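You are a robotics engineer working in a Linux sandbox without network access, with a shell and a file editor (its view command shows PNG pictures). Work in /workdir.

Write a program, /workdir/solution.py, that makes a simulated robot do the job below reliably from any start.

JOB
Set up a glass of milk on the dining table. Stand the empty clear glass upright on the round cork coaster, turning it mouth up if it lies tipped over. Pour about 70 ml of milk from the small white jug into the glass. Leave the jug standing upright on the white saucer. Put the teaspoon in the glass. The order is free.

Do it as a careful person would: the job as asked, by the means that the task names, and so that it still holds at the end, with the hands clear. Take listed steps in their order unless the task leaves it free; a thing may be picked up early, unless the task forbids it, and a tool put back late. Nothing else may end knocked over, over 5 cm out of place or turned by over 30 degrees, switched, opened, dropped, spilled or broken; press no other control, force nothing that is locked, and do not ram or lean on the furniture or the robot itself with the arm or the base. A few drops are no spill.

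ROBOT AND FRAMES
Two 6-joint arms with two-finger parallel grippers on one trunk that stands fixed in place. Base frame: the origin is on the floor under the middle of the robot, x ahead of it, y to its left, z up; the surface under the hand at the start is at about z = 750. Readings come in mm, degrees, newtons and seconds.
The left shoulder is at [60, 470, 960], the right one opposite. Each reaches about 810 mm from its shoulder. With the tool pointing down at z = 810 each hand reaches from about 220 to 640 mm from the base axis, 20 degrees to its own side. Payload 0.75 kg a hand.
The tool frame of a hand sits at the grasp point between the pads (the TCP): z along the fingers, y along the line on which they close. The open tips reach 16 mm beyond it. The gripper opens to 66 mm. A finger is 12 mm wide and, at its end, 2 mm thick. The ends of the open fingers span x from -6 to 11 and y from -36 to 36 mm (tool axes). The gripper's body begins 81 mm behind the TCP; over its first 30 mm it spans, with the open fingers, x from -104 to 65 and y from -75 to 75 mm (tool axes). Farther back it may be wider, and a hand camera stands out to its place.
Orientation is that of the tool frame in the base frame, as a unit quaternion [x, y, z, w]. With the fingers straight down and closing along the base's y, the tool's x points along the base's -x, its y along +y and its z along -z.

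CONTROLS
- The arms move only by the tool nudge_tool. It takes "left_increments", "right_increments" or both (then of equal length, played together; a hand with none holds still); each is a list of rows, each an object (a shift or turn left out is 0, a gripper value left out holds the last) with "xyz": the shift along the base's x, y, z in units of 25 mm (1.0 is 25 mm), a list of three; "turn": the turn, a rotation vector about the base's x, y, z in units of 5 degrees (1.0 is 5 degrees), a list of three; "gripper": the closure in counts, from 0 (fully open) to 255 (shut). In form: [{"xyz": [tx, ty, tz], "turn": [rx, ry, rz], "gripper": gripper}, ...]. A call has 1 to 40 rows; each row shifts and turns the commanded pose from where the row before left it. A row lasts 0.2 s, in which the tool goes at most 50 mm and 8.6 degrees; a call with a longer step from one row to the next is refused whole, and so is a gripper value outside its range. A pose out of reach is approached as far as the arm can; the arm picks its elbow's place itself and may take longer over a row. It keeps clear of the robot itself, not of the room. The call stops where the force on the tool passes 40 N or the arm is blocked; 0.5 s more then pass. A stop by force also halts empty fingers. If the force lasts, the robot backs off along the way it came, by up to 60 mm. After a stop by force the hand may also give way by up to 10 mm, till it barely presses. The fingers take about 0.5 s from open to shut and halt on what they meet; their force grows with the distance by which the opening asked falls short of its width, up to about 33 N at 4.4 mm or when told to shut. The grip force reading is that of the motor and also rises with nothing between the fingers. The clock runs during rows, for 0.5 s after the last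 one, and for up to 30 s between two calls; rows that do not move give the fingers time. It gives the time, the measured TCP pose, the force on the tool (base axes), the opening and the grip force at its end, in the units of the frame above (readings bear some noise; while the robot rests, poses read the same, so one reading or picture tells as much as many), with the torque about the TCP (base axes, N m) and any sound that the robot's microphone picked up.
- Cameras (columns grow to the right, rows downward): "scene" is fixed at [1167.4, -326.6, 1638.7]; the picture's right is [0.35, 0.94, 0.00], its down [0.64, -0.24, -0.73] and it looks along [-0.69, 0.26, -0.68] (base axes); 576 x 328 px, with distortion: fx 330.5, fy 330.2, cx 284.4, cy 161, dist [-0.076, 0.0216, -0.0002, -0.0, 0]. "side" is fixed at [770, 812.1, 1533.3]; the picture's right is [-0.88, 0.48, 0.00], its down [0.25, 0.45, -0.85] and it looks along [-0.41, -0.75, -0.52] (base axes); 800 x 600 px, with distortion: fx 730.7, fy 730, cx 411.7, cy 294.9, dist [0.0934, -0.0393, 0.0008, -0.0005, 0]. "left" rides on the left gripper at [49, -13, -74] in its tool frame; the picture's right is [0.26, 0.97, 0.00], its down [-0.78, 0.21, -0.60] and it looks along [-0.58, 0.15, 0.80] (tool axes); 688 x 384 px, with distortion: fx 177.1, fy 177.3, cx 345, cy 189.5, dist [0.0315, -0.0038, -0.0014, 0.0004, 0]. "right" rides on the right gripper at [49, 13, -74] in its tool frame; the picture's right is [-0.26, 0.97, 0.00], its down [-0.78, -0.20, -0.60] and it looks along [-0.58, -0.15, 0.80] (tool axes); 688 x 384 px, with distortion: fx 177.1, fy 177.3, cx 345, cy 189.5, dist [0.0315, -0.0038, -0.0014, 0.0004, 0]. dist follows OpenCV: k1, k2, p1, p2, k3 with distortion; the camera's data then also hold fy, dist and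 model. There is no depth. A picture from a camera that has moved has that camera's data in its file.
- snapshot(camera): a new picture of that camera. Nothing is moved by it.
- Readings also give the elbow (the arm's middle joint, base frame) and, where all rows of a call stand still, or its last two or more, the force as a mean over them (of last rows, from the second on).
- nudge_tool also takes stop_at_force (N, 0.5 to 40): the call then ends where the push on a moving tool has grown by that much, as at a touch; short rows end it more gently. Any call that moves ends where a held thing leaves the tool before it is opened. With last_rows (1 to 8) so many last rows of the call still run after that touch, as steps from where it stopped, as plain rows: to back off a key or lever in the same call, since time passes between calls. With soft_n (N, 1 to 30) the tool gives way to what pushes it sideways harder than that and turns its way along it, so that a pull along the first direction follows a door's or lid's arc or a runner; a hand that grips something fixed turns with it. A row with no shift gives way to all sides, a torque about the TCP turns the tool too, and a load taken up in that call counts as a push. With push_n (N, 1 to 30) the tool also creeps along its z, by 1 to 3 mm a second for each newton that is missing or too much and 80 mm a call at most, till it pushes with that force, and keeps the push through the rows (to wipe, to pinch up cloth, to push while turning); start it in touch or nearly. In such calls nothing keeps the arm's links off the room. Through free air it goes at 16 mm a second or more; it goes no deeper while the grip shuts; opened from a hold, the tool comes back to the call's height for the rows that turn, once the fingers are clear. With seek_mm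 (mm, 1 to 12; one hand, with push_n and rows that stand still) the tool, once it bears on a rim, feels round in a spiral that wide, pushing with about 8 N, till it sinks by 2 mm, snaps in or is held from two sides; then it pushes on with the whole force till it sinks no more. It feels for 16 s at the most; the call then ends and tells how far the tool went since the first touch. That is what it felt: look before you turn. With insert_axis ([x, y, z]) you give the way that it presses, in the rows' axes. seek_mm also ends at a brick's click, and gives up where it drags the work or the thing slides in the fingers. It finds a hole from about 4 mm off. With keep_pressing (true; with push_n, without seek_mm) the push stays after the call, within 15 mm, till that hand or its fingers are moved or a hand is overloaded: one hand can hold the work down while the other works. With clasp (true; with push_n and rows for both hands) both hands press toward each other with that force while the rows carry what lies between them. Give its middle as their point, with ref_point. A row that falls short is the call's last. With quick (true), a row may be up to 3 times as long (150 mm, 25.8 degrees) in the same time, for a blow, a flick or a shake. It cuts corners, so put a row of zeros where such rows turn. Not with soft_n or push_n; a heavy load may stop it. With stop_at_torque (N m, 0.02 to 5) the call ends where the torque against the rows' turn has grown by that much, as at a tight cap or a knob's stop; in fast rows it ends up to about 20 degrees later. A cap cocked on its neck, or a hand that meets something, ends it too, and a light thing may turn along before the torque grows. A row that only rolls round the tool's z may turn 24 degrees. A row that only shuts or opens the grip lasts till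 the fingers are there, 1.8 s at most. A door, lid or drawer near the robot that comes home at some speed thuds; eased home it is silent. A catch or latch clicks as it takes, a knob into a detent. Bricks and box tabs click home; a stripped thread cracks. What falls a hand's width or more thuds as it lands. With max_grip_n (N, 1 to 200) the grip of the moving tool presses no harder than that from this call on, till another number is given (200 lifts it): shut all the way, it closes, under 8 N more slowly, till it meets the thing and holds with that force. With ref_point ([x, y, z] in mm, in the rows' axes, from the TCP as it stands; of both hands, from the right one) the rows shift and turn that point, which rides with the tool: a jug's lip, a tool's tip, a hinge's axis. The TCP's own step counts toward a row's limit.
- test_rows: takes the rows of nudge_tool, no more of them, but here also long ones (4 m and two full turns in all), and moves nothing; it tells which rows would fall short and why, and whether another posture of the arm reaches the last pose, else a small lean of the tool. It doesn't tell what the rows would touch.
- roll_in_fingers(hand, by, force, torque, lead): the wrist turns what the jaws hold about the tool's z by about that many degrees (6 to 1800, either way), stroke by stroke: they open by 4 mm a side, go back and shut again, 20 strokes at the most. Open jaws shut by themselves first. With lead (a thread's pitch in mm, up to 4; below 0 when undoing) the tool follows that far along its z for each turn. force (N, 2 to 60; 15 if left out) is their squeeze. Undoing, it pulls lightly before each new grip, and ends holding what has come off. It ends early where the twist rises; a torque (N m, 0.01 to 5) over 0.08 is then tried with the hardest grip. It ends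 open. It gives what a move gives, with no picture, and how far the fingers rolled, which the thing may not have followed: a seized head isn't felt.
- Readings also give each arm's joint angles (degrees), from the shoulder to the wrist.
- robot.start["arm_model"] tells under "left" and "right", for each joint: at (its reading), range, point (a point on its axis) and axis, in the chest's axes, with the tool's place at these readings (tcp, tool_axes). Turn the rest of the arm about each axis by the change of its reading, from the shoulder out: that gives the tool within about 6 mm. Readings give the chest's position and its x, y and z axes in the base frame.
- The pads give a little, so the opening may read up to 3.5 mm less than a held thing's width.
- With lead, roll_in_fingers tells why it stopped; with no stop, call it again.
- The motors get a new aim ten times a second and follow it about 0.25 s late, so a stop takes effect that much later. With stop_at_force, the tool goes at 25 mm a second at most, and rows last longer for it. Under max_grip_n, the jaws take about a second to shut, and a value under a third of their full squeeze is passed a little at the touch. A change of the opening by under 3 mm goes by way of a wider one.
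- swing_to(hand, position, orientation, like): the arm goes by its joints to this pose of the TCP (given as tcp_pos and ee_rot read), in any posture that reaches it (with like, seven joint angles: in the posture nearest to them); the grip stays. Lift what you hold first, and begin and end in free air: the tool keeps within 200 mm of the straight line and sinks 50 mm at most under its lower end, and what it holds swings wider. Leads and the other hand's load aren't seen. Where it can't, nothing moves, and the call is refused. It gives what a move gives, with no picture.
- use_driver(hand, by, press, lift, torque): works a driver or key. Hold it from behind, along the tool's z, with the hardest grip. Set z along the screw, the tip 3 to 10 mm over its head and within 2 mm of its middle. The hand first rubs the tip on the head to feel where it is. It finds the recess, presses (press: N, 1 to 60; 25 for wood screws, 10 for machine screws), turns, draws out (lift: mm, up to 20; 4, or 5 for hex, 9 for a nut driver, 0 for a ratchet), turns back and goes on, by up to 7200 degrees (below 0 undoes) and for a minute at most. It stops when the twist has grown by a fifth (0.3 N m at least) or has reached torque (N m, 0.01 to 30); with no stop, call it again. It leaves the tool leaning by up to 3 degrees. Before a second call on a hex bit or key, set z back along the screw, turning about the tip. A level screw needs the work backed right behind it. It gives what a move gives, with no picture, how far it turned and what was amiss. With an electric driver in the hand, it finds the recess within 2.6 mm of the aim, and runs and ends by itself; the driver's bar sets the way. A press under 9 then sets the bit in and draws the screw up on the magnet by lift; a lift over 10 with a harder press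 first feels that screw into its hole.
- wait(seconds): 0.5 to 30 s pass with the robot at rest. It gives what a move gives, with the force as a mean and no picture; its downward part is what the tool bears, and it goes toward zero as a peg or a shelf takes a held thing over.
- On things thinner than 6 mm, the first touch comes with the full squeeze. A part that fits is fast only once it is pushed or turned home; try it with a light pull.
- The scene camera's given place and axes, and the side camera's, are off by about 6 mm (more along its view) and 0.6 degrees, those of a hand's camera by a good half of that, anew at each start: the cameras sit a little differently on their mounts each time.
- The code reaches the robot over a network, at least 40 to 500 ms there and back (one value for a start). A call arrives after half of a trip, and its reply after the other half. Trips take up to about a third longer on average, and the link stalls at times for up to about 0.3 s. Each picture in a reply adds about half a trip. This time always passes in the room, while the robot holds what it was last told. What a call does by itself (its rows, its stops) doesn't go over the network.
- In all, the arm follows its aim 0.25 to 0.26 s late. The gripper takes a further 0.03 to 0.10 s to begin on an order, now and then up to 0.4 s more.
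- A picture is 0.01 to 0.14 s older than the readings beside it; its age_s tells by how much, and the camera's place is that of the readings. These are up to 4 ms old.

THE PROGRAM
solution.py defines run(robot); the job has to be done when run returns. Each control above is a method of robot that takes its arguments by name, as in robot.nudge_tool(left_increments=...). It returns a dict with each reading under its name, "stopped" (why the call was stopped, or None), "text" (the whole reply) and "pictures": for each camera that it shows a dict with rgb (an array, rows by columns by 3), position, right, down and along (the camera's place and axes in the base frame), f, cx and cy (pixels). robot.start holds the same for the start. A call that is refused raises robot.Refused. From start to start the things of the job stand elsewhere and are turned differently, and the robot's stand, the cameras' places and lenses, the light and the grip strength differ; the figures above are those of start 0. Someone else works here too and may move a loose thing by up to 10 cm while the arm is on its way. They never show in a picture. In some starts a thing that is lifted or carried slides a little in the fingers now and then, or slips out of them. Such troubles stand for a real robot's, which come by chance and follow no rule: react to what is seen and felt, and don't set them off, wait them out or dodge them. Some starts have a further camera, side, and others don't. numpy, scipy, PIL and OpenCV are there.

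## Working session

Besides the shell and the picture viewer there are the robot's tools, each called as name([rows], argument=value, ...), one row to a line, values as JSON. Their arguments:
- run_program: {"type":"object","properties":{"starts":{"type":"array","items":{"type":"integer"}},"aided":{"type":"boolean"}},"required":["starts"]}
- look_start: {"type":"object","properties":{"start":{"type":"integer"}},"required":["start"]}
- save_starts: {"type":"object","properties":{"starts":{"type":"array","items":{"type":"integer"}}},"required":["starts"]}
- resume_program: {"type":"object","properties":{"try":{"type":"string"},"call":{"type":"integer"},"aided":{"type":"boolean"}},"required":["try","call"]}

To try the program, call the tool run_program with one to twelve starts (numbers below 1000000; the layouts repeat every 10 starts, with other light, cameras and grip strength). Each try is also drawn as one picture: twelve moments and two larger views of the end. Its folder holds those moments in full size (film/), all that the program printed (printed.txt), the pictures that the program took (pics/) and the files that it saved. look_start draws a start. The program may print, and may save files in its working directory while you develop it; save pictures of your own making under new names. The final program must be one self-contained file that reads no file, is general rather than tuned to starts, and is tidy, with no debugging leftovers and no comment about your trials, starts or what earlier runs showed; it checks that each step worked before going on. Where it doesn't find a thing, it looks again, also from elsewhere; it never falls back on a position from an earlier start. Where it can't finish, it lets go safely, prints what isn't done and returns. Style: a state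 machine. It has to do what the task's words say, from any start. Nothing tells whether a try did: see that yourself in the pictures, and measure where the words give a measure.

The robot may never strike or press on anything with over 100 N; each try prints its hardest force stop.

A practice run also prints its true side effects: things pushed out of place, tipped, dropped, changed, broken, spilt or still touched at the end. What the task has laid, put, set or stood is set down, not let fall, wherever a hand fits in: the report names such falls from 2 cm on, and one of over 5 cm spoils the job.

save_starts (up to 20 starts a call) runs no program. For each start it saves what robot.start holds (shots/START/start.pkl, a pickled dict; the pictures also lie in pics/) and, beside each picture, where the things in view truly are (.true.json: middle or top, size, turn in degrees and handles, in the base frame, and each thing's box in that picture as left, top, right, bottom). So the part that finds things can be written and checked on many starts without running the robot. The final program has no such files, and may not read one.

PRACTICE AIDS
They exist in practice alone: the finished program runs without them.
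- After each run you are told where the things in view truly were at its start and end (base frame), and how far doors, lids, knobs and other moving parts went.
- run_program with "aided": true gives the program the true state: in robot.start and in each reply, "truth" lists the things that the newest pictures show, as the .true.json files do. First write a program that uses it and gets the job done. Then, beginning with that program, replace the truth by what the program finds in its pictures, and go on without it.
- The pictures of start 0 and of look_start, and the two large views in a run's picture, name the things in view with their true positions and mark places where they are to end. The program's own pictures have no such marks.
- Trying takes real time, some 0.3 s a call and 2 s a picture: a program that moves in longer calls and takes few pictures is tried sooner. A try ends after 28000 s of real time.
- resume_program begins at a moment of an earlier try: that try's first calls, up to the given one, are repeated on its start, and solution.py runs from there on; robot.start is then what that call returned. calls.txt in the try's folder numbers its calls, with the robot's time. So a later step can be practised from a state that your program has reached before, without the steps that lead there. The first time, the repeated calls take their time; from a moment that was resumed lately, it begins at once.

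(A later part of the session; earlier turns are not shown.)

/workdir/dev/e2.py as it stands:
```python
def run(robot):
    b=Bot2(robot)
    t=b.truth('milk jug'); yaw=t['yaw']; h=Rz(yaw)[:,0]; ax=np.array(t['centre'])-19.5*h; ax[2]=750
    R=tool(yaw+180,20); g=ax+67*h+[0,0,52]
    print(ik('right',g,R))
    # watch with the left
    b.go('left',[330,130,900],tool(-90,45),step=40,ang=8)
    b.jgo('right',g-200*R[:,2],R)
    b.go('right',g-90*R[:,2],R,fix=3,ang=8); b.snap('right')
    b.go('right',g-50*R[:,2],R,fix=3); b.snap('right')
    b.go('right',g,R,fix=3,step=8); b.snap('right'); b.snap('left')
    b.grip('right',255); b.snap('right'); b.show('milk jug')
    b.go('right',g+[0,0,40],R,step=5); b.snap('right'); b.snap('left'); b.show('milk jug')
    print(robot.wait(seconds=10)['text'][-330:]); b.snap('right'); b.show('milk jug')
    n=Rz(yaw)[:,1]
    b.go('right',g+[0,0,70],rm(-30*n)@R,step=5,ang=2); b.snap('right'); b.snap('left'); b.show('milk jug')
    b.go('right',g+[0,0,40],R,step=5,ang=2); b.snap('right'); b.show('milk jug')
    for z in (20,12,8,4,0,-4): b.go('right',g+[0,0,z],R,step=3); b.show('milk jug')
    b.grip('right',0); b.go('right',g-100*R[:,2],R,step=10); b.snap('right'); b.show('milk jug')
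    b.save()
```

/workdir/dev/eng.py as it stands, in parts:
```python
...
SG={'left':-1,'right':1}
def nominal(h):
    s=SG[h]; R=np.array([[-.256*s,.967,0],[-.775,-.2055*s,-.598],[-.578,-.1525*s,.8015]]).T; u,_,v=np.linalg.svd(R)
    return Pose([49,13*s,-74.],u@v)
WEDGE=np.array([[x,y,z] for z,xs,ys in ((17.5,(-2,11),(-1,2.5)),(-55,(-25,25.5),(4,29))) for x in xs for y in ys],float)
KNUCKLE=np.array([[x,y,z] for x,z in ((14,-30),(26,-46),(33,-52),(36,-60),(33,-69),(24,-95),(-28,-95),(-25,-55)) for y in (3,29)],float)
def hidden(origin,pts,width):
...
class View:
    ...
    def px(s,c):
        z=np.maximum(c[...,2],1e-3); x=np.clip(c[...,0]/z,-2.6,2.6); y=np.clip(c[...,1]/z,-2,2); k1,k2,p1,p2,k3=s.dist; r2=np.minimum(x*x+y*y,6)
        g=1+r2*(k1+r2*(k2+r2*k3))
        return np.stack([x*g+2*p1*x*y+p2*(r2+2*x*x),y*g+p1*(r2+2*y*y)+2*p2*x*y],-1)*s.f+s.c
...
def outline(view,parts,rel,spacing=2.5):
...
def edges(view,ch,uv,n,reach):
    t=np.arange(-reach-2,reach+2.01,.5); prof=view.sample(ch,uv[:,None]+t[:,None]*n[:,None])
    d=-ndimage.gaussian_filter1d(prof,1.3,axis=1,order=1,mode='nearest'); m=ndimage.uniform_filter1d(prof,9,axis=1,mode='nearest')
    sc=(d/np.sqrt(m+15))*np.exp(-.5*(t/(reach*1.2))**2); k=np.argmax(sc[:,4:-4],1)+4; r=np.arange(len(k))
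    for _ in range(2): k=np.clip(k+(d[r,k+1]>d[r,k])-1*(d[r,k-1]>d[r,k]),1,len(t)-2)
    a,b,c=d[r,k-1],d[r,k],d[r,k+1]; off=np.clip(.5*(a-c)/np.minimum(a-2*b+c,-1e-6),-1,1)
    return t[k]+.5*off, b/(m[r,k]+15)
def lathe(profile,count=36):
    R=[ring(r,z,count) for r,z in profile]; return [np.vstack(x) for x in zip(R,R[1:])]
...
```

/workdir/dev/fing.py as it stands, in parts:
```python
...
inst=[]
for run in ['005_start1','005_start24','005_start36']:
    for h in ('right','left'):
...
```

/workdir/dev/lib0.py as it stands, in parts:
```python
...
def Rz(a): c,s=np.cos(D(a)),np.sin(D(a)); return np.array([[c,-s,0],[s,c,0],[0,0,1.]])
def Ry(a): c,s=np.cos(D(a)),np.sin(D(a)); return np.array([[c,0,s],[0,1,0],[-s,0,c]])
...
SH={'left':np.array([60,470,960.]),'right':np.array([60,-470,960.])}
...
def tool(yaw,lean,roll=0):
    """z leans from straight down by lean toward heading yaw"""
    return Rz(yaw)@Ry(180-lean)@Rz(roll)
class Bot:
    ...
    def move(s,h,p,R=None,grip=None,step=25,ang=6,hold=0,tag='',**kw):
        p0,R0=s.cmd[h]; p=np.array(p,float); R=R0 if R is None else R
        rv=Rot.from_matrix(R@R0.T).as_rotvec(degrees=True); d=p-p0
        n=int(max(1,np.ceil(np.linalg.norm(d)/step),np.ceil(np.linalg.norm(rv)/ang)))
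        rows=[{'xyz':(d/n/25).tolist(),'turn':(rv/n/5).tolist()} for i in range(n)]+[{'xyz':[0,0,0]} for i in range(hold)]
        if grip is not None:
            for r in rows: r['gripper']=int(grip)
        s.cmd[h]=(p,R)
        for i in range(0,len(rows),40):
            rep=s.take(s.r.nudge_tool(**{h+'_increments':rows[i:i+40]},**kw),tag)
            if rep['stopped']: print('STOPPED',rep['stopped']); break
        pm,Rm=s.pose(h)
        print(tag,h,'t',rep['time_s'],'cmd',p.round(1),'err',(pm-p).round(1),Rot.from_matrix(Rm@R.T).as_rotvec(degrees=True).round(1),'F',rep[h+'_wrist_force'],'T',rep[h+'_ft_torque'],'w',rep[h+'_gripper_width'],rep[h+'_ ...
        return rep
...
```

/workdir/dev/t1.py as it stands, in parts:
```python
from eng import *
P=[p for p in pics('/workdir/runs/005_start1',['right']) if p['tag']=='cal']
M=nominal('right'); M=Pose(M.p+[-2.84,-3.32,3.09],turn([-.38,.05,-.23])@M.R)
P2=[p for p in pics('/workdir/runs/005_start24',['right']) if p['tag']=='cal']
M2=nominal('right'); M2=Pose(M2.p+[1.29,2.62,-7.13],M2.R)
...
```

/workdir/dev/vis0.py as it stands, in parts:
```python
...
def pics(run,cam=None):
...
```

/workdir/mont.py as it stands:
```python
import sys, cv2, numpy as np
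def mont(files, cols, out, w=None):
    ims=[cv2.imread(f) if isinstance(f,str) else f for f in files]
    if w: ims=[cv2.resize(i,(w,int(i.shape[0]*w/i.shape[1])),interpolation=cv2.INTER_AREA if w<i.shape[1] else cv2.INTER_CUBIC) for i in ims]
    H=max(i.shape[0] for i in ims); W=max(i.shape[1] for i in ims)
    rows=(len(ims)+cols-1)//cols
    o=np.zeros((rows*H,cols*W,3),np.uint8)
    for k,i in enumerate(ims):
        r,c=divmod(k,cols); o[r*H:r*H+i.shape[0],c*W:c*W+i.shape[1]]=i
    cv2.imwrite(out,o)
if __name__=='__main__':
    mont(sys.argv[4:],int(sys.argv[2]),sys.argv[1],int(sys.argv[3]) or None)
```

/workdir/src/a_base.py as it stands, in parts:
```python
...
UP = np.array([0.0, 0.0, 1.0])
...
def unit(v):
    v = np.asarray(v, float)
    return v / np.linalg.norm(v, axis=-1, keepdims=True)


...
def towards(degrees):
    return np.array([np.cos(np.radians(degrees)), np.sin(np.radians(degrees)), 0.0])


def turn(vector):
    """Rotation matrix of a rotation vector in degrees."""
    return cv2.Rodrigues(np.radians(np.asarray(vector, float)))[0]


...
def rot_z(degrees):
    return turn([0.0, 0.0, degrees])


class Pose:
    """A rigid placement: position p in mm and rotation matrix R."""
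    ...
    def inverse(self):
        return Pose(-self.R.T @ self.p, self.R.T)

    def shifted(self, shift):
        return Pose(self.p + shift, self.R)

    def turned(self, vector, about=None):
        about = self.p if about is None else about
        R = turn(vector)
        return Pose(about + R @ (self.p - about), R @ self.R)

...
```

View /workdir/viz/a.png

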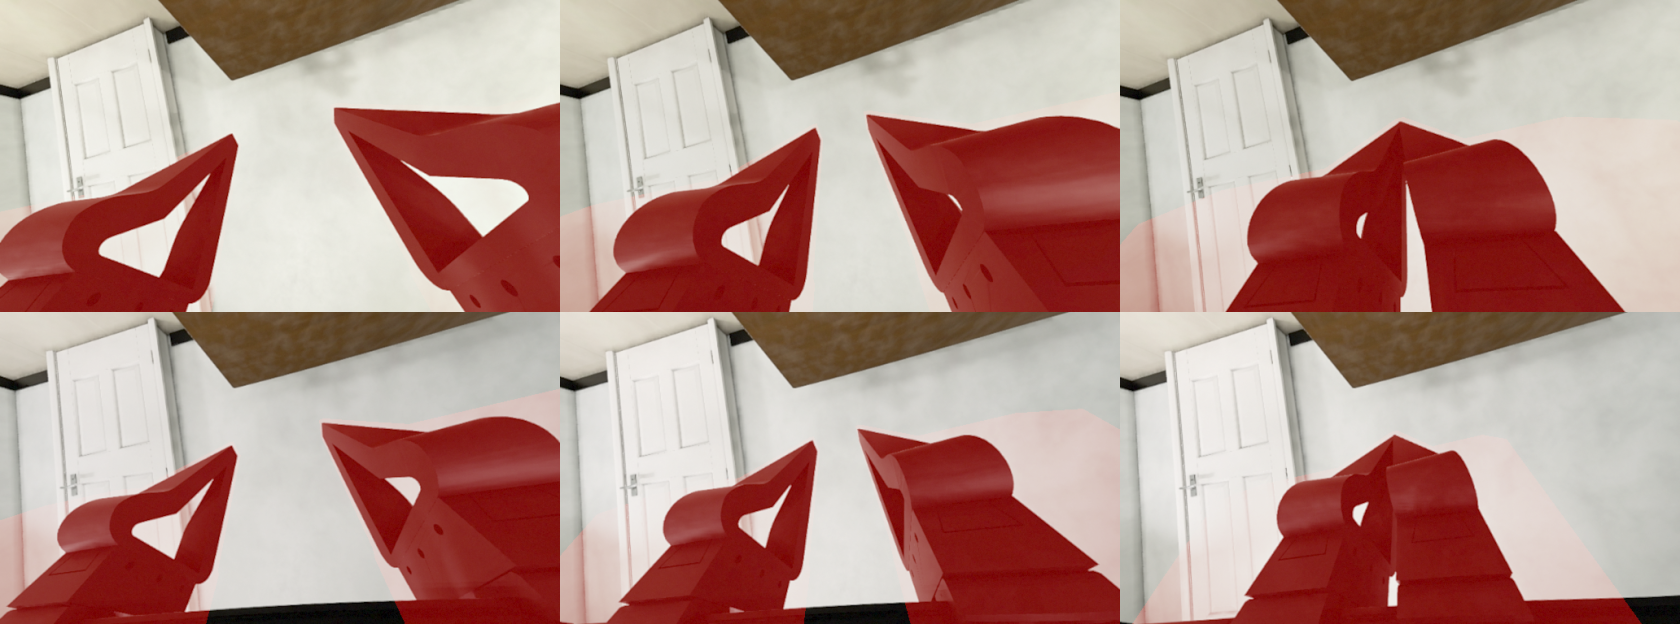

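```bash
cd /workdir; sed -i 's/((14,-30),(26,-46),(33,-52),(36,-60),(33,-69),(24,-95),(-28,-95),(-25,-55)) for y in (3,29)/((14,-30),(26,-46),(32,-52),(33.5,-59),(29,-68),(20,-95),(-28,-95),(-25,-55)) for y in (3,27)/' dev/eng.py
cat > dev/ba.py <<'E'
from eng import *
from scipy.optimize import least_squares
MO={'1':[[-2.84,-3.32,3.09,-.38,.05,-.23],[2.64,3.44,-3.87,.03,.5,-.15]],'24':[[1.29,2.62,-7.13,-.08,.09,-.14],[1.98,.76,-.65,.31,.14,-.04]],'36':[[-.67,-.89,-1.77,-.26,.29,.11],[3.84,-.64,-2.34,.36,.14,.2]]}
def mnt(st,h):
    d=np.array(MO[st][h=='left']); M=nominal(h); return Pose(M.p+d[:3],turn(d[3:])@M.R)
ZS=[0,6,14,22,30,38,48,58,68,76,84,92,100]
def jug(m):
    a=np.radians(np.r_[np.arange(-180,-60,12),np.arange(-60,60,6),np.arange(60,180,12)]); R=[]
    for z,r in zip(ZS,m[:13]):
        rr=r+m[13]*max(0,(z-m[14])/(100-m[14]))**m[16]*np.exp(-np.abs(a/np.radians(m[15]))**m[17])
        R.append(np.c_[-rr*np.cos(a),rr*np.sin(a),np.full(len(a),z*m[18]/100)])
    parts=[np.vstack(x) for x in zip(R,R[1:])]
    # handle: polar about (44,60)
    b=np.radians([122,95,70,45,20,-5,-30,-55,-80,-108]); c=np.c_[44+m[22:32]*np.cos(b),0*b,60+m[22:32]*np.sin(b)]
    tg=unit(np.gradient(c,axis=0)); nr=np.c_[-tg[:,2],0*b,tg[:,0]]
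    u=np.linspace(0,2*np.pi,12,endpoint=False); sq=lambda v:np.sign(v)*np.abs(v)**.7
    H=[c[i]+m[19]*sq(np.cos(u))[:,None]*nr[i]+m[20]*sq(np.sin(u))[:,None]*[0,1,0] for i in range(len(b))]
    return parts+[np.vstack(x) for x in zip(H,H[1:])]
def saucer(m): return lathe([(m[32]-1.5,m[33]-2),(m[32],m[33])],48)
def coaster(m): return lathe([(m[34],0),(m[34],6)],48)
m0=np.r_[26,29,33,36,37.5,37,34.5,31.5,29,28.5,29,30.5,32,10,76,25,1,1.5,100,4,6,19.5,27,26,26,28,29,28,25,24,29,35,74.5,19,50]
def places(p,m,first):
    T={t['name']:t for t in first[::-1]}; j=T['milk jug']; 
    return [(jug,Pose(np.r_[j['centre'][:2],750]-m[21]*towards(j['yaw']),rot_z(j['yaw'])),'white'),(saucer,Pose(np.r_[T['saucer']['top'][:2],750]),'white'),(coaster,Pose(np.r_[T['coaster']['top'][:2],750]),'red')]
def cam(v,d): return v.pose.turned(d[3:],v.tool.p).shifted(d[:3])
V=[]
for run,st in (('005_start1','1'),('005_start24','24'),('005_start36','36'),('002_start1','1'),('004_start1','1')):
    P=pics('/workdir/runs/'+run,['left','right']); first=P[0]['truth']
    if run[2]=='4': P=P[:6]
    for p in P:
        if p['tag'] in('cal','start'): continue
        v=View(p,mnt(st,p['cam'])); v.first=first; v.d=np.zeros(6); v.st=st; V.append(v)
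def matches(v,m,reach):
    out=[]; C=cam(v,v.d).inverse()
    for k,(f,pose,ch) in enumerate(places(v.p,m,v.first)):
        X,N,I=outline(v,f(m),C@pose)
        if len(X)<10: continue
        uv=v.px((C@pose)(X)); off,s=edges(v,ch,uv,N,reach); ok=s>.06
        out.append((k,pose(X[ok]),N[ok],(uv+off[:,None]*N)[ok],I[ok]))
    return out
def solve(v,m,reaches):
    for reach in reaches:
        M=matches(v,m,reach)
        if not M: v.n=0; v.q=0; v.M=M; return
        X,N,U=[np.vstack([x[i] for x in M]) for i in (1,2,3)]
        f=lambda d: np.r_[((v.px(cam(v,d).inverse()(X))-U)*N).sum(1),d[:3]/6*1.5,d[3:]/3*1.5]
        r=least_squares(f,v.d,loss='cauchy',f_scale=max(.6,reach/5),max_nfev=12); v.d=r.x
    v.n=[(x[0],len(x[1])) for x in M]; v.q=np.mean(np.abs(r.fun)<1); v.M=M
if __name__=='__main__':
  m=m0.copy()
  for v in V: solve(v,m,(20,14,8,4,2))
  for it in range(3):
    G=[v for v in V if v.q>.6]; print(len(G),len(V))
    Hm=np.diag(1/np.r_[[1.]*13,2,4,5,.3,.3,.7,1,1,2,[2]*10,.5,1,.5]**2); gm=-Hm@(m-m0)
    for v in G:
        def f(x):
            mm=x[6:]; C=cam(v,x[:6]).inverse(); PL=places(v.p,mm,v.first); out=[]
            for k,X,N,U,I in v.M:
                parts=PL[k][0](mm); o=np.cumsum([0]+[len(a) for a in parts]); A=np.vstack(parts); b=o[I[:,0].astype(int)]
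                Y=A[b+I[:,1].astype(int)]*(1-I[:,3:])+A[b+I[:,2].astype(int)]*I[:,3:]
                out.append(((v.px((C@PL[k][1])(Y))-U)*N).sum(1))
            return np.concatenate(out)
        x=np.r_[v.d,m]; r=f(x); J=np.array([(f(x+.01*e)-r)/.01 for e in np.eye(len(x))]).T; w=1/(1+(r/.6)**2)/1.5**2
        H=J.T@(J*w[:,None]); g=-J.T@(w*r); pr=1/np.array([6,6,6,3,3,3.])**2; H[:6,:6]+=np.diag(pr); g[:6]-=pr*v.d
        K=np.linalg.solve(H[:6,:6],H[:6,6:]); Hm+=H[6:,6:]-H[6:,:6]@K; gm+=g[6:]-K.T@g[:6]
    m=m+np.linalg.solve(Hm,gm); print(m.round(2).tolist())
    for v in V: solve(v,m,(4,2))
  pickle.dump((m,[(v.st,v.p['cam'],v.p['read'],v.d,v.q,v.n,v.tool.p,v.tool.R) for v in V]),open('/workdir/dev/ba.pkl','wb'))
  for v in V: print(v.st,v.p['cam'],v.d.round(1),round(v.q,2),v.n,np.round(v.p['read'][v.p['cam']+'_joint angles'])) if v.st=='24' else 0
E
time python3 dev/ba.py
```

```text
102 108
[26.91, 29.87, 33.18, 35.75, 37.54, 37.67, 35.99, 33.28, 30.52, 29.65, 29.72, 30.67, 31.63, 8.76, 75.78, 21.02, 0.93, 1.56, 99.11, 4.09, 6.6, 18.42, 26.81, 26.73, 27.72, 28.82, 28.83, 27.36, 25.1, 25.42, 29.84, 35.71, 75.11, 18.27, 49.33]
107 108
[27.18, 30.06, 33.02, 35.59, 37.48, 37.79, 36.38, 33.99, 31.36, 30.12, 29.85, 30.7, 31.46, 8.19, 75.48, 19.36, 0.89, 1.8, 99.03, 4.03, 6.65, 18.17, 27.33, 26.8, 27.88, 29.01, 28.91, 27.34, 25.07, 25.68, 29.96, 36.19, 75.25, 18.24, 49.17]
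107 108
[27.28, 30.08, 32.9, 35.48, 37.45, 37.83, 36.53, 34.17, 31.69, 30.24, 29.89, 30.74, 31.35, 8.09, 75.92, 18.96, 0.84, 1.98, 99.08, 4.01, 6.67, 18.09, 27.81, 26.8, 27.95, 29.08, 28.93, 27.29, 25.01, 25.8, 29.95, 36.48, 75.29, 18.3, 49.13]
24 right [-1.8  2.  -4.9 -1.6 -1.4  1.5] 0.98 [(0, 158), (2, 51)] [ 43.  -2.   0. 124.  65.  20.  89.]
24 right [ 0.4  1.6 -6.1 -0.8 -1.2  1.4] 0.96 [(0, 104), (1, 46), (2, 33)] [ 12.   5.   0. 104.  21.  67. -99.]
24 right [ 0.3  8.4 -0.7 -1.2  0.1  2.2] 0.99 [(0, 26), (1, 67), (2, 38)] [  57.    8.    0.  104.  -61.   50. -141.]
24 right [-1.9  3.2 -6.8 -1.9 -0.7  1.1] 0.99 [(0, 129), (1, 78), (2, 36)] [  4.  12.   0.  86.  41.  68. 157.]
24 right [-1.4  4.4 -1.3 -0.4 -1.1  1.8] 0.98 [(0, 228), (1, 37), (2, 68)] [  50.   30.    0.   68.  -28.   63. -137.]
24 right [-0.2  3.7 -1.9 -1.  -2.   1.3] 0.98 [(0, 281), (2, 76)] [ 46.  -1.   0. 116.  17.  33.  45.]
24 right [-0.   2.6 -6.3 -1.4 -1.4  0.1] 0.98 [(0, 161), (1, 199), (2, 39)] [  2.  19.   0.  73.  35. 108. -52.]
24 right [ 1.3  3.2 -4.4 -0.  -2.   1.3] 0.99 [(0, 178), (1, 128), (2, 61)] [ 47.  13.   0.  87.   9.  88. -17.]
24 right [ 1.   3.5 -4.  -0.5 -1.4  1.3] 1.0 [(0, 170), (1, 147), (2, 50)] [ 32.  20.   0.  75.  -9. 114. -68.]
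24 right [ 0.2  3.1 -4.  -0.9 -1.7  1.2] 1.0 [(0, 100), (1, 107)] [ 20.  29.   0.  60.  -1.  98. -60.]
24 right [-2.9  4.7 -2.  -0.3 -2.4  1.4] 0.96 [(0, 242), (2, 22)] [  34.   36.    0.   57.   14.   82. -101.]
24 right [-1.8  5.2 -3.  -1.2 -1.4  1.8] 0.94 [(0, 110), (1, 69), (2, 50)] [  18.   13.    0.   98.   10.   34. -137.]
24 right [ 0.7  2.4 -2.5 -0.7 -1.2  1.5] 0.99 [(0, 144), (1, 102), (2, 42)] [  23.    7.    0.   88.   -9.   86. -113.]
24 right [ 1.5  2.2 -4.1 -0.3 -1.7  1.5] 0.99 [(0, 190), (1, 46), (2, 42)] [ 33.  -4.   0. 103.   2.  79. -74.]
24 right [-1.3  4.5 -3.3 -0.7 -1.4  1.6] 0.98 [(0, 120), (1, 126), (2, 51)] [  36.   30.    0.   62.   -6.   73. -132.]
24 right [ 1.2  3.6 -5.5 -0.7 -1.7  1.2] 0.99 [(0, 103), (1, 51), (2, 79)] [ 60.  30.   0.  60.   1.  87. 107.]
24 left [ 0.5 -1.5 -2.3 -0.3 -0.5  2.3] 0.94 [(0, 89), (1, 29), (2, 52)] [ 49.   9.   0.  91.   4.  80. -54.]
24 left [ 4.1  2.2 -1.1 -0.2  2.   0.7] 0.97 [(0, 58), (1, 40), (2, 43)] [ 21.   2.   0. 125.  77.  33. 138.]
24 left [ 1.3 -3.5 -0.5 -0.5 -0.9  1.8] 0.98 [(0, 95), (1, 30), (2, 21)] [ 25.  25.   0.  63.  -9.  83. -84.]
24 left [12.5 -0.1  0.3 -0.5  0.1  1.1] 0.92 [(0, 12), (1, 30)] [ 18.  -8.   0. 116.  18.  52. -83.]
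24 left [ 2.  -2.8 -1.1  0.1 -0.8  2. ] 1.0 [(0, 64), (1, 40)] [ 38.  41.   0.  48.   3.  93. -61.]
24 left [ 1.7 -0.1 -0.3 -0.9  0.2  1.9] 0.92 [(0, 46), (1, 31), (2, 41)] [ 34. -14.   0. 111.   2.  63. -76.]
24 left [-1.2 -2.4 -3.  -1.3  0.9  1.2] 1.0 [(0, 76), (1, 80), (2, 70)] [  66.   28.    0.   73.  -27.   49. -136.]
24 left [ 0.9 -0.5 -4.7  0.3  0.5  2.2] 0.98 [(0, 129), (1, 99), (2, 100)] [48. 40.  0. 52. 23. 73. 65.]
24 left [ 0.   0.5  0.   0.4 -0.4  2.5] 0.89 [(0, 49), (2, 36)] [ 24.  -1.   0.  92.   6.  98. -95.]
24 left [2.9 0.9 0.2 0.8 0.6 2.1] 0.97 [(0, 59), (1, 37), (2, 67)] [ 27.  19.   0.  83.  34.  76. -41.]
24 left [ 0.7 -1.4  0.1 -0.1 -0.8  2.1] 0.98 [(0, 48), (1, 39), (2, 29)] [ 47.   3.   0.  89.   1.  88. -22.]
24 left [-1.1 -4.  -0.4 -0.6  0.2  1.9] 0.97 [(0, 106), (1, 41), (2, 45)] [ 55.   3.   0. 106.  10.  32. -14.]
24 left [ 1.1 -0.7  0.3 -1.8  1.2  0.1] 1.0 [(0, 20), (1, 22), (2, 49)] [ 64. -15.   0. 134. -66.  39. -56.]
24 left [ 0.7 -0.9 -0.  -1.  -0.4  1.4] 1.0 [(1, 32), (2, 24)] [ 23.   7.   0.  94.  14.  46. -81.]
24 left [1.8 0.8 0.2 0.8 0.4 2.3] 0.98 [(0, 103), (1, 26), (2, 68)] [29.  4.  0. 99. 29. 71.  9.]
24 left [ 2.5  0.2 -0.1  0.   0.3  2.1] 0.94 [(0, 29), (1, 36), (2, 57)] [ 33.  15.   0.  86.  20.  70. -57.]/workdir/dev/eng.py:60: RuntimeWarning: invalid value encountered in sqrt
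  sc=(d/np.sqrt(m+15))*np.exp(-.5*(t/(reach*1.2))**2); k=np.argmax(sc[:,4:-4],1)+4; r=np.arange(len(k))

real	0m26.323s
user	0m30.417s
sys	0m0.738s
```

```bash
cd /workdir; cat > dev/em.py <<'E'
from eng import *
import lib0
from scipy.optimize import least_squares
m,V=pickle.load(open('/workdir/dev/ba.pkl','rb'))
def axes(h,q):
    s=SG[h]; B=lib0.Rz(s*q[0]); S=lib0.SH[h]; e=S+B@lib0.Ry(q[1])@np.array([60,0,300.]); F=B@lib0.Ry(q[1]+q[3]); w=e+300*F[:,2]; G=F@lib0.Rz(s*q[4]); R=G@lib0.Ry(q[5])@lib0.Rz(s*q[6])
    return [(S,UP),(S,B[:,1]),(e,B[:,1]),(w,F[:,2]),(w,G[:,1]),(w,R[:,2])],w+200*R[:,2],R,e,w
def design(h,q,kind):
    A,p,R,e,w=axes(h,q); cols=[]; sig=[]
    tw=lambda o,a: np.r_[np.cross(a,p-o)*np.pi/180,a]
    if 'j' in kind:
        for o,a in A: cols.append(tw(o,a)); sig.append(2)
    if 't' in kind:
        for i in range(3): cols.append(np.r_[R[:,i],0,0,0]); sig.append(5)
        for i in range(3): cols.append(np.r_[0,0,0,R[:,i]]); sig.append(2)
    if 'b' in kind:
        for i in range(3): cols.append(np.eye(6)[i]); sig.append(5)
        for i in range(3): cols.append(np.eye(6)[i+3]); sig.append(2)
    if 'g' in kind:
        hc=w+110*R[:,2]
        for k in (1,2,3,4):
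            o,a=A[k]; c=hc if k>2 else hc*.5+w*.3+e*.2 if k==1 else hc*.6+w*.4
            t=np.cross(c-o,-UP)@a/(300 if k<3 else 110); cols.append(tw(o,a)*t); sig.append(1)
    if 's' in kind:
        hc=w+110*R[:,2]
        for k in (3,4):
            o,a=A[k]; t=np.cross(hc-o,-UP)@a/110; cols.append(tw(o,a)*np.tanh(t*10)); sig.append(1)
    return np.array(cols).T,np.array(sig)
W=np.array([1/1.5]*3+[1/.3]*3)
for kind in ('','j','b','t','jt','jb','bt','jg','jtg','jbg','jbtg','jbtgs'):
    R=[];X=[]
    for st in ('1','24','36'):
        for h in SG:
            G=[v for v in V if v[0]==st and v[1]==h and v[4]>.9 and len(v[5])==3]
            y=np.array([v[3] for v in G])
            if not kind: R.append(y); print(st,h,len(G),y.mean(0),y.std(0)); continue
            A=np.array([design(h,v[2][h+'_joint angles'],kind)[0] for v in G]); sig=design(h,G[0][2][h+'_joint angles'],kind)[1]
            def fit(I):
                a=(A[I]*W[:,None]).reshape(-1,len(sig)); return np.linalg.solve(a.T@a+np.diag(1/sig**2),a.T@(y[I]*W).ravel())
            R.append([y[i]-A[i]@fit([k for k in range(len(G)) if k!=i]) for i in range(len(G))]); X.append(fit(list(range(len(G)))))
    R=np.vstack(R); print(kind,'LOO rms',np.sqrt((R**2).mean(0)))
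    if kind in('jg','jbg','jbtg'): print(np.array(X).round(1))
E
python3 dev/em.py
```

```text
1 left 5 [ 4.1   7.03 -6.76  1.98  1.41 -2.76] [3.09 2.1  3.25 1.29 1.41 1.07]
1 right 16 [-1.56  0.93 -2.8   1.38 -0.02 -1.05] [0.89 1.12 1.21 0.26 0.39 0.26]
24 left 12 [ 1.27 -0.82 -0.98 -0.31  0.34  1.74] [1.45 1.75 1.51 0.75 0.8  0.67]
24 right 12 [ 0.    3.74 -3.99 -0.81 -1.26  1.39] [1.22 1.73 1.89 0.5  0.51 0.49]
36 left 10 [ 1.2  -0.79 -1.8   0.2   0.09 -0.89] [1.77 0.95 2.45 0.29 0.45 0.4 ]
36 right 14 [-0.89  4.68 -4.68 -0.1  -2.38  1.04] [1.42 2.38 2.7  0.8  0.53 0.74]
 LOO rms [2.19 3.72 4.18 1.13 1.42 1.54]
j LOO rms [1.79 1.7  1.94 0.35 0.44 0.36]
b LOO rms [1.75 1.89 2.36 0.73 0.74 0.67]
t LOO rms [2.44 4.23 2.5  1.03 1.36 0.52]
jt LOO rms [1.77 1.87 1.92 0.22 0.29 0.2 ]
jb LOO rms [1.53 1.39 1.9  0.36 0.42 0.29]
bt LOO rms [1.95 1.95 2.48 0.56 0.42 0.58]
jg LOO rms [1.81 1.68 2.04 0.34 0.41 0.35]
[[ 1.1  0.2 -1.1 -0.6  2.7  4.   0.8 -0.2  0.4  0.4]
 [-0.2 -0.8  0.6  1.1 -1.5  0.6  0.2  0.7  0.2  1.1]
 [-0.1 -0.2 -0.6  0.2 -0.6 -2.2  0.3  0.6  0.6 -0.1]
 [ 0.8 -0.2  0.1 -1.3 -1.3 -0.5  0.2  0.4  0.4  0.4]
 [-0.   0.4 -1.3 -0.   0.5  0.8  0.2  0.6  0.4 -0. ]
 [ 1.1 -1.5  0.2 -1.5 -2.7 -0.   0.8  1.2  0.9  0.2]]
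jtg LOO rms [1.77 1.83 2.06 0.24 0.28 0.19]
jbg LOO rms [1.7  1.46 2.04 0.35 0.39 0.3 ]
[[ 0.6 -0.5 -0.6 -0.2  2.4  3.5  4.   1.1  2.6 -0.3  0.3 -0.2  1.2 -0.   0.4  0.1]
 [-0.5 -0.6  0.1  1.1 -0.6  0.8 -1.6  1.1 -3.9  0.2 -0.2  0.4  0.1  0.4  0.3  0.9]
 [-0.3  0.3 -0.7  0.  -0.8 -2.6  0.8  2.1  2.9  0.1 -0.4 -0.3  0.2  0.7  0.6 -0.3]
 [ 0.4 -0.6  0.5 -1.2 -1.  -0.7  0.2  3.8 -1.6  0.1 -0.3  0.2  0.2  0.3  0.6  0.4]
 [-0.1  0.8 -0.3  0.1  0.4  0.5  1.9 -0.8  5.9 -0.7 -0.6 -0.2  0.1  0.3  0.5  0.1]
 [ 0.3 -0.3 -0.1 -1.1 -1.8  0.  -5.8  1.3 -3.7 -0.1 -0.6  0.7  0.4  0.   0.8  0.7]]
jbtg LOO rms [1.72 1.68 2.15 0.26 0.29 0.18]
[[ 0.7 -0.7 -0.6  0.3  2.9  2.1 -2.9  2.2  1.3 -0.5 -0.1  2.1  1.5  1.2  2.4 -0.6  1.   0.3  1.3 -0.3 -0.6 -0.3]
 [-0.2 -0.4  0.1  0.8 -0.7  0.3 -0.9  0.4  0.8  0.3 -0.3  0.3 -2.1 -1.  -4.1  0.2  0.4 -0.1 -0.   0.1  0.1  0.2]
 [-0.4  0.7 -0.9  0.2 -0.5 -1.2  0.  -1.  -0.3 -0.2 -0.4 -1.2  0.7  3.4  1.6  0.2 -0.1  0.   0.   0.5  0.2 -0.3]
 [ 0.6  0.2 -0.1 -1.6 -0.9 -0.4 -1.3  0.2  1.8  0.4 -0.4 -0.4 -1.8  1.6 -0.9  0.   0.1 -0.2 -0.1  0.2  0.2 -0.1]
 [ 0.1  0.8 -0.5 -0.1  0.8  0.2  1.9 -0.3 -2.7 -0.  -0.6  0.2  1.2 -3.6  2.1 -0.1 -0.9 -0.4  0.1  0.2  0.  -0.2]
 [ 0.5  0.2 -0.5 -1.3 -1.7 -0.2 -0.7  0.6  2.1  0.4 -0.4 -0.2 -6.5 -0.4 -3.  -0.1 -0.2  0.1  0.1  0.   0.4  0.3]]
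jbtgs LOO rms [1.87 1.84 2.11 0.3  0.35 0.19]
```

```bash
cd /workdir; ls; ls dev src runs; cat dev/lib0.py; cat src/a_base.py
```

```text
dev
mont.py
pics
runs
shots
solution.py
src
start0
viz
dev:
ba.pkl
ba.py
e1.py
e2.py
e3.py
em.py
eng.py
fing.py
lib0.py
plot.py
t1.py
vis0.py

runs:
002_start1
003_start1
004_start1
005_start1
005_start24
005_start36

src:
a_base.py
import numpy as np, cv2, pickle, time, json
from scipy.spatial.transform import Rotation as Rot
D=np.radians
def Rz(a): c,s=np.cos(D(a)),np.sin(D(a)); return np.array([[c,-s,0],[s,c,0],[0,0,1.]])
def Ry(a): c,s=np.cos(D(a)),np.sin(D(a)); return np.array([[c,0,s],[0,1,0],[-s,0,c]])
def Rx(a): c,s=np.cos(D(a)),np.sin(D(a)); return np.array([[1,0,0],[0,c,-s],[0,s,c]])
def unit(v): v=np.asarray(v,float); return v/np.linalg.norm(v)
SH={'left':np.array([60,470,960.]),'right':np.array([60,-470,960.])}
SG={'left':-1,'right':1}
def fk(h,q):
    s=SG[h]; B=Rz(s*q[0]); e=SH[h]+B@Ry(q[1])@np.array([60,0,300.])
    F=B@Ry(q[1]+q[3]); w=e+F@np.array([0,0,300.]); R=F@Rz(s*q[4])@Ry(q[5])@Rz(s*q[6])
    return w+200*R[:,2],R
def tool(yaw,lean,roll=0):
    """z leans from straight down by lean toward heading yaw"""
    return Rz(yaw)@Ry(180-lean)@Rz(roll)
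class Bot:
    def __init__(s,robot):
        s.r=robot; s.last=robot.start; s.log=[]
        s.cmd={h:s.pose(h) for h in SH}
    def pose(s,h,rep=None):
        rep=rep or s.last
        return np.array(rep[h+'_tcp_pos'],float),Rot.from_quat(rep[h+'_ee_rot']).as_matrix()
    def take(s,rep,tag=''):
        if 'left_tcp_pos' in rep: s.last=rep
        s.log.append((tag,rep,{h:(s.cmd[h][0].copy(),s.cmd[h][1].copy()) for h in SH})); return rep
    def move(s,h,p,R=None,grip=None,step=25,ang=6,hold=0,tag='',**kw):
        p0,R0=s.cmd[h]; p=np.array(p,float); R=R0 if R is None else R
        rv=Rot.from_matrix(R@R0.T).as_rotvec(degrees=True); d=p-p0
        n=int(max(1,np.ceil(np.linalg.norm(d)/step),np.ceil(np.linalg.norm(rv)/ang)))
        rows=[{'xyz':(d/n/25).tolist(),'turn':(rv/n/5).tolist()} for i in range(n)]+[{'xyz':[0,0,0]} for i in range(hold)]
        if grip is not None:
            for r in rows: r['gripper']=int(grip)
        s.cmd[h]=(p,R)
        for i in range(0,len(rows),40):
            rep=s.take(s.r.nudge_tool(**{h+'_increments':rows[i:i+40]},**kw),tag)
            if rep['stopped']: print('STOPPED',rep['stopped']); break
        pm,Rm=s.pose(h)
        print(tag,h,'t',rep['time_s'],'cmd',p.round(1),'err',(pm-p).round(1),Rot.from_matrix(Rm@R.T).as_rotvec(degrees=True).round(1),'F',rep[h+'_wrist_force'],'T',rep[h+'_ft_torque'],'w',rep[h+'_gripper_width'],rep[h+'_grasp_force'],'q',rep[h+'_joint angles'],list(rep.get('pictures',{})))
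        return rep
    def snap(s,c,tag=''):
        return s.take(s.r.snapshot(camera=c),tag)
    def save(s):
        pickle.dump([('start',s.r.start,None)]+s.log,open('log.pkl','wb'))
L1=np.hypot(60,300); L2=300.
def ik(h,p,R):
    s=SG[h]; w=p-200*R[:,2]-SH[h]; psi=np.degrees(np.arctan2(w[1],w[0])); r=np.hypot(w[0],w[1]); d=np.linalg.norm(w)
    if d>L1+L2-1: return None
    g=np.arctan2(r,w[2]); a=np.degrees(g-np.arccos((L1*L1+d*d-L2*L2)/(2*L1*d))); b=np.degrees(g+np.arccos((L2*L2+d*d-L1*L1)/(2*L2*d)))
    M=(Rz(psi)@Ry(b)).T@R
    q4,q5,q6=np.degrees([np.arctan2(M[1,2],M[0,2]),np.arccos(M[2,2]),np.arctan2(M[2,1],-M[2,0])])
    return np.array([s*psi,a-11.31,0,b-a+11.31,s*q4,q5,s*q6])
def rv(R): return Rot.from_matrix(R).as_rotvec(degrees=True)
def rm(v): return Rot.from_rotvec(v,degrees=True).as_matrix()
class Bot2(Bot):
    def __init__(s,robot):
        super().__init__(robot); s.tgt={h:s.cmd[h] for h in SH}; s.off={h:(np.zeros(3),np.eye(3)) for h in SH}
    def go(s,h,p,R=None,fix=0,**kw):
        p=np.array(p,float); R=s.tgt[h][1] if R is None else R; s.tgt[h]=(p,R)
        rep=s.move(h,p+s.off[h][0],s.off[h][1]@R,**kw)
        for i in range(fix):
            pm,Rm=s.pose(h); e=p-pm; er=rv(R@Rm.T)
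            if np.linalg.norm(e)<1.2 and np.linalg.norm(er)<1: break
            if np.linalg.norm(e)>25 or np.linalg.norm(er)>10: s.save(); raise RuntimeError('off')
            s.off[h]=(s.off[h][0]+.9*e,rm(.7*er)@s.off[h][1])
            rep=s.move(h,p+s.off[h][0],s.off[h][1]@R,tag='  fix')
        if fix: print('   ->resid',(s.pose(h)[0]-p).round(1))
        return rep
    def grip(s,h,g,**kw):
        return s.move(h,*s.cmd[h],grip=g,hold=3,tag='grip',**kw)
    def truth(s,name):
        for tag,rep,c in s.log[::-1]+[('',s.r.start,0)]:
            for t in rep.get('truth',[]):
                if t['name']==name and 'centre' in t: return t
    def show(s,name):
        t=s.truth(name); print('   TRUTH',t)

    def path(s,h,poses,tag='',grip=None,**kw):
        rows=[]; p0,R0=s.cmd[h]
        for p,R in poses:
            s.tgt[h]=(p,R); p=p+s.off[h][0]; R=s.off[h][1]@R
            rows.append({'xyz':((p-p0)/25).tolist(),'turn':(rv(R@R0.T)/5).tolist()}); p0,R0=p,R
            if grip is not None: rows[-1]['gripper']=grip
        s.cmd[h]=(p0,R0)
        for i in range(0,len(rows),40):
            rep=s.take(s.r.nudge_tool(**{h+'_increments':rows[i:i+40]},**kw),tag)
            if rep['stopped']: print('STOPPED',rep['stopped']); break
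        pm,Rm=s.pose(h)
        print(tag,h,'path t',rep['time_s'],'err',(pm-p0).round(1),rv(Rm@R0.T).round(1),'q',rep[h+'_joint angles'])
        return rep
    def jgo(s,h,p,R,step=30,ang=7,**kw):
        q0=ik(h,*s.tgt[h]); q1=ik(h,np.array(p,float),R); print('q goal',q1.round())
        n=2
        while True:
            P=[fk(h,q0+(q1-q0)*t) for t in np.linspace(0,1,n+1)]
            if max(max(np.linalg.norm(a[0]-b[0])/step,np.linalg.norm(rv(a[1]@b[1].T))/ang) for a,b in zip(P,P[1:]))<1: break
            n+=1
        return s.path(h,P[1:],**kw)
import cv2
import numpy as np
from scipy import ndimage
from scipy.spatial.transform import Rotation

UP = np.array([0.0, 0.0, 1.0])
TABLE = 750.0


# ---------------------------------------------------------------- geometry

def unit(v):
    v = np.asarray(v, float)
    return v / np.linalg.norm(v, axis=-1, keepdims=True)


def wrap(degrees):
    return (degrees + 180.0) % 360.0 - 180.0


def heading(v):
    return np.degrees(np.arctan2(v[1], v[0]))


def towards(degrees):
    return np.array([np.cos(np.radians(degrees)), np.sin(np.radians(degrees)), 0.0])


def turn(vector):
    """Rotation matrix of a rotation vector in degrees."""
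    return cv2.Rodrigues(np.radians(np.asarray(vector, float)))[0]


def turn_vector(matrix):
    return Rotation.from_matrix(matrix).as_rotvec(degrees=True)


def rot_y(degrees):
    return turn([0.0, degrees, 0.0])


def rot_z(degrees):
    return turn([0.0, 0.0, degrees])


class Pose:
    """A rigid placement: position p in mm and rotation matrix R."""

    def __init__(self, p=(0.0, 0.0, 0.0), R=None):
        self.p = np.array(p, float)
        self.R = np.eye(3) if R is None else R

    def __matmul__(self, other):
        return Pose(self.p + self.R @ other.p, self.R @ other.R)

    def __call__(self, points):
        return np.asarray(points, float) @ self.R.T + self.p

    def inverse(self):
        return Pose(-self.R.T @ self.p, self.R.T)

    def shifted(self, shift):
        return Pose(self.p + shift, self.R)

    def turned(self, vector, about=None):
        about = self.p if about is None else about
        R = turn(vector)
        return Pose(about + R @ (self.p - about), R @ self.R)

    def gap(self, other):
        """Distance in mm and angle in degrees to another pose."""
        return np.linalg.norm(other.p - self.p), np.linalg.norm(turn_vector(other.R @ self.R.T))

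    def blend(self, other, share):
        vector = turn_vector(other.R @ self.R.T)
        return Pose(self.p + share * (other.p - self.p), turn(share * vector) @ self.R)


def ring(radius, z, count=36):
    angle = np.linspace(0.0, 2 * np.pi, count, endpoint=False)
    return np.c_[radius * np.cos(angle), radius * np.sin(angle), np.full(count, float(z))]
```

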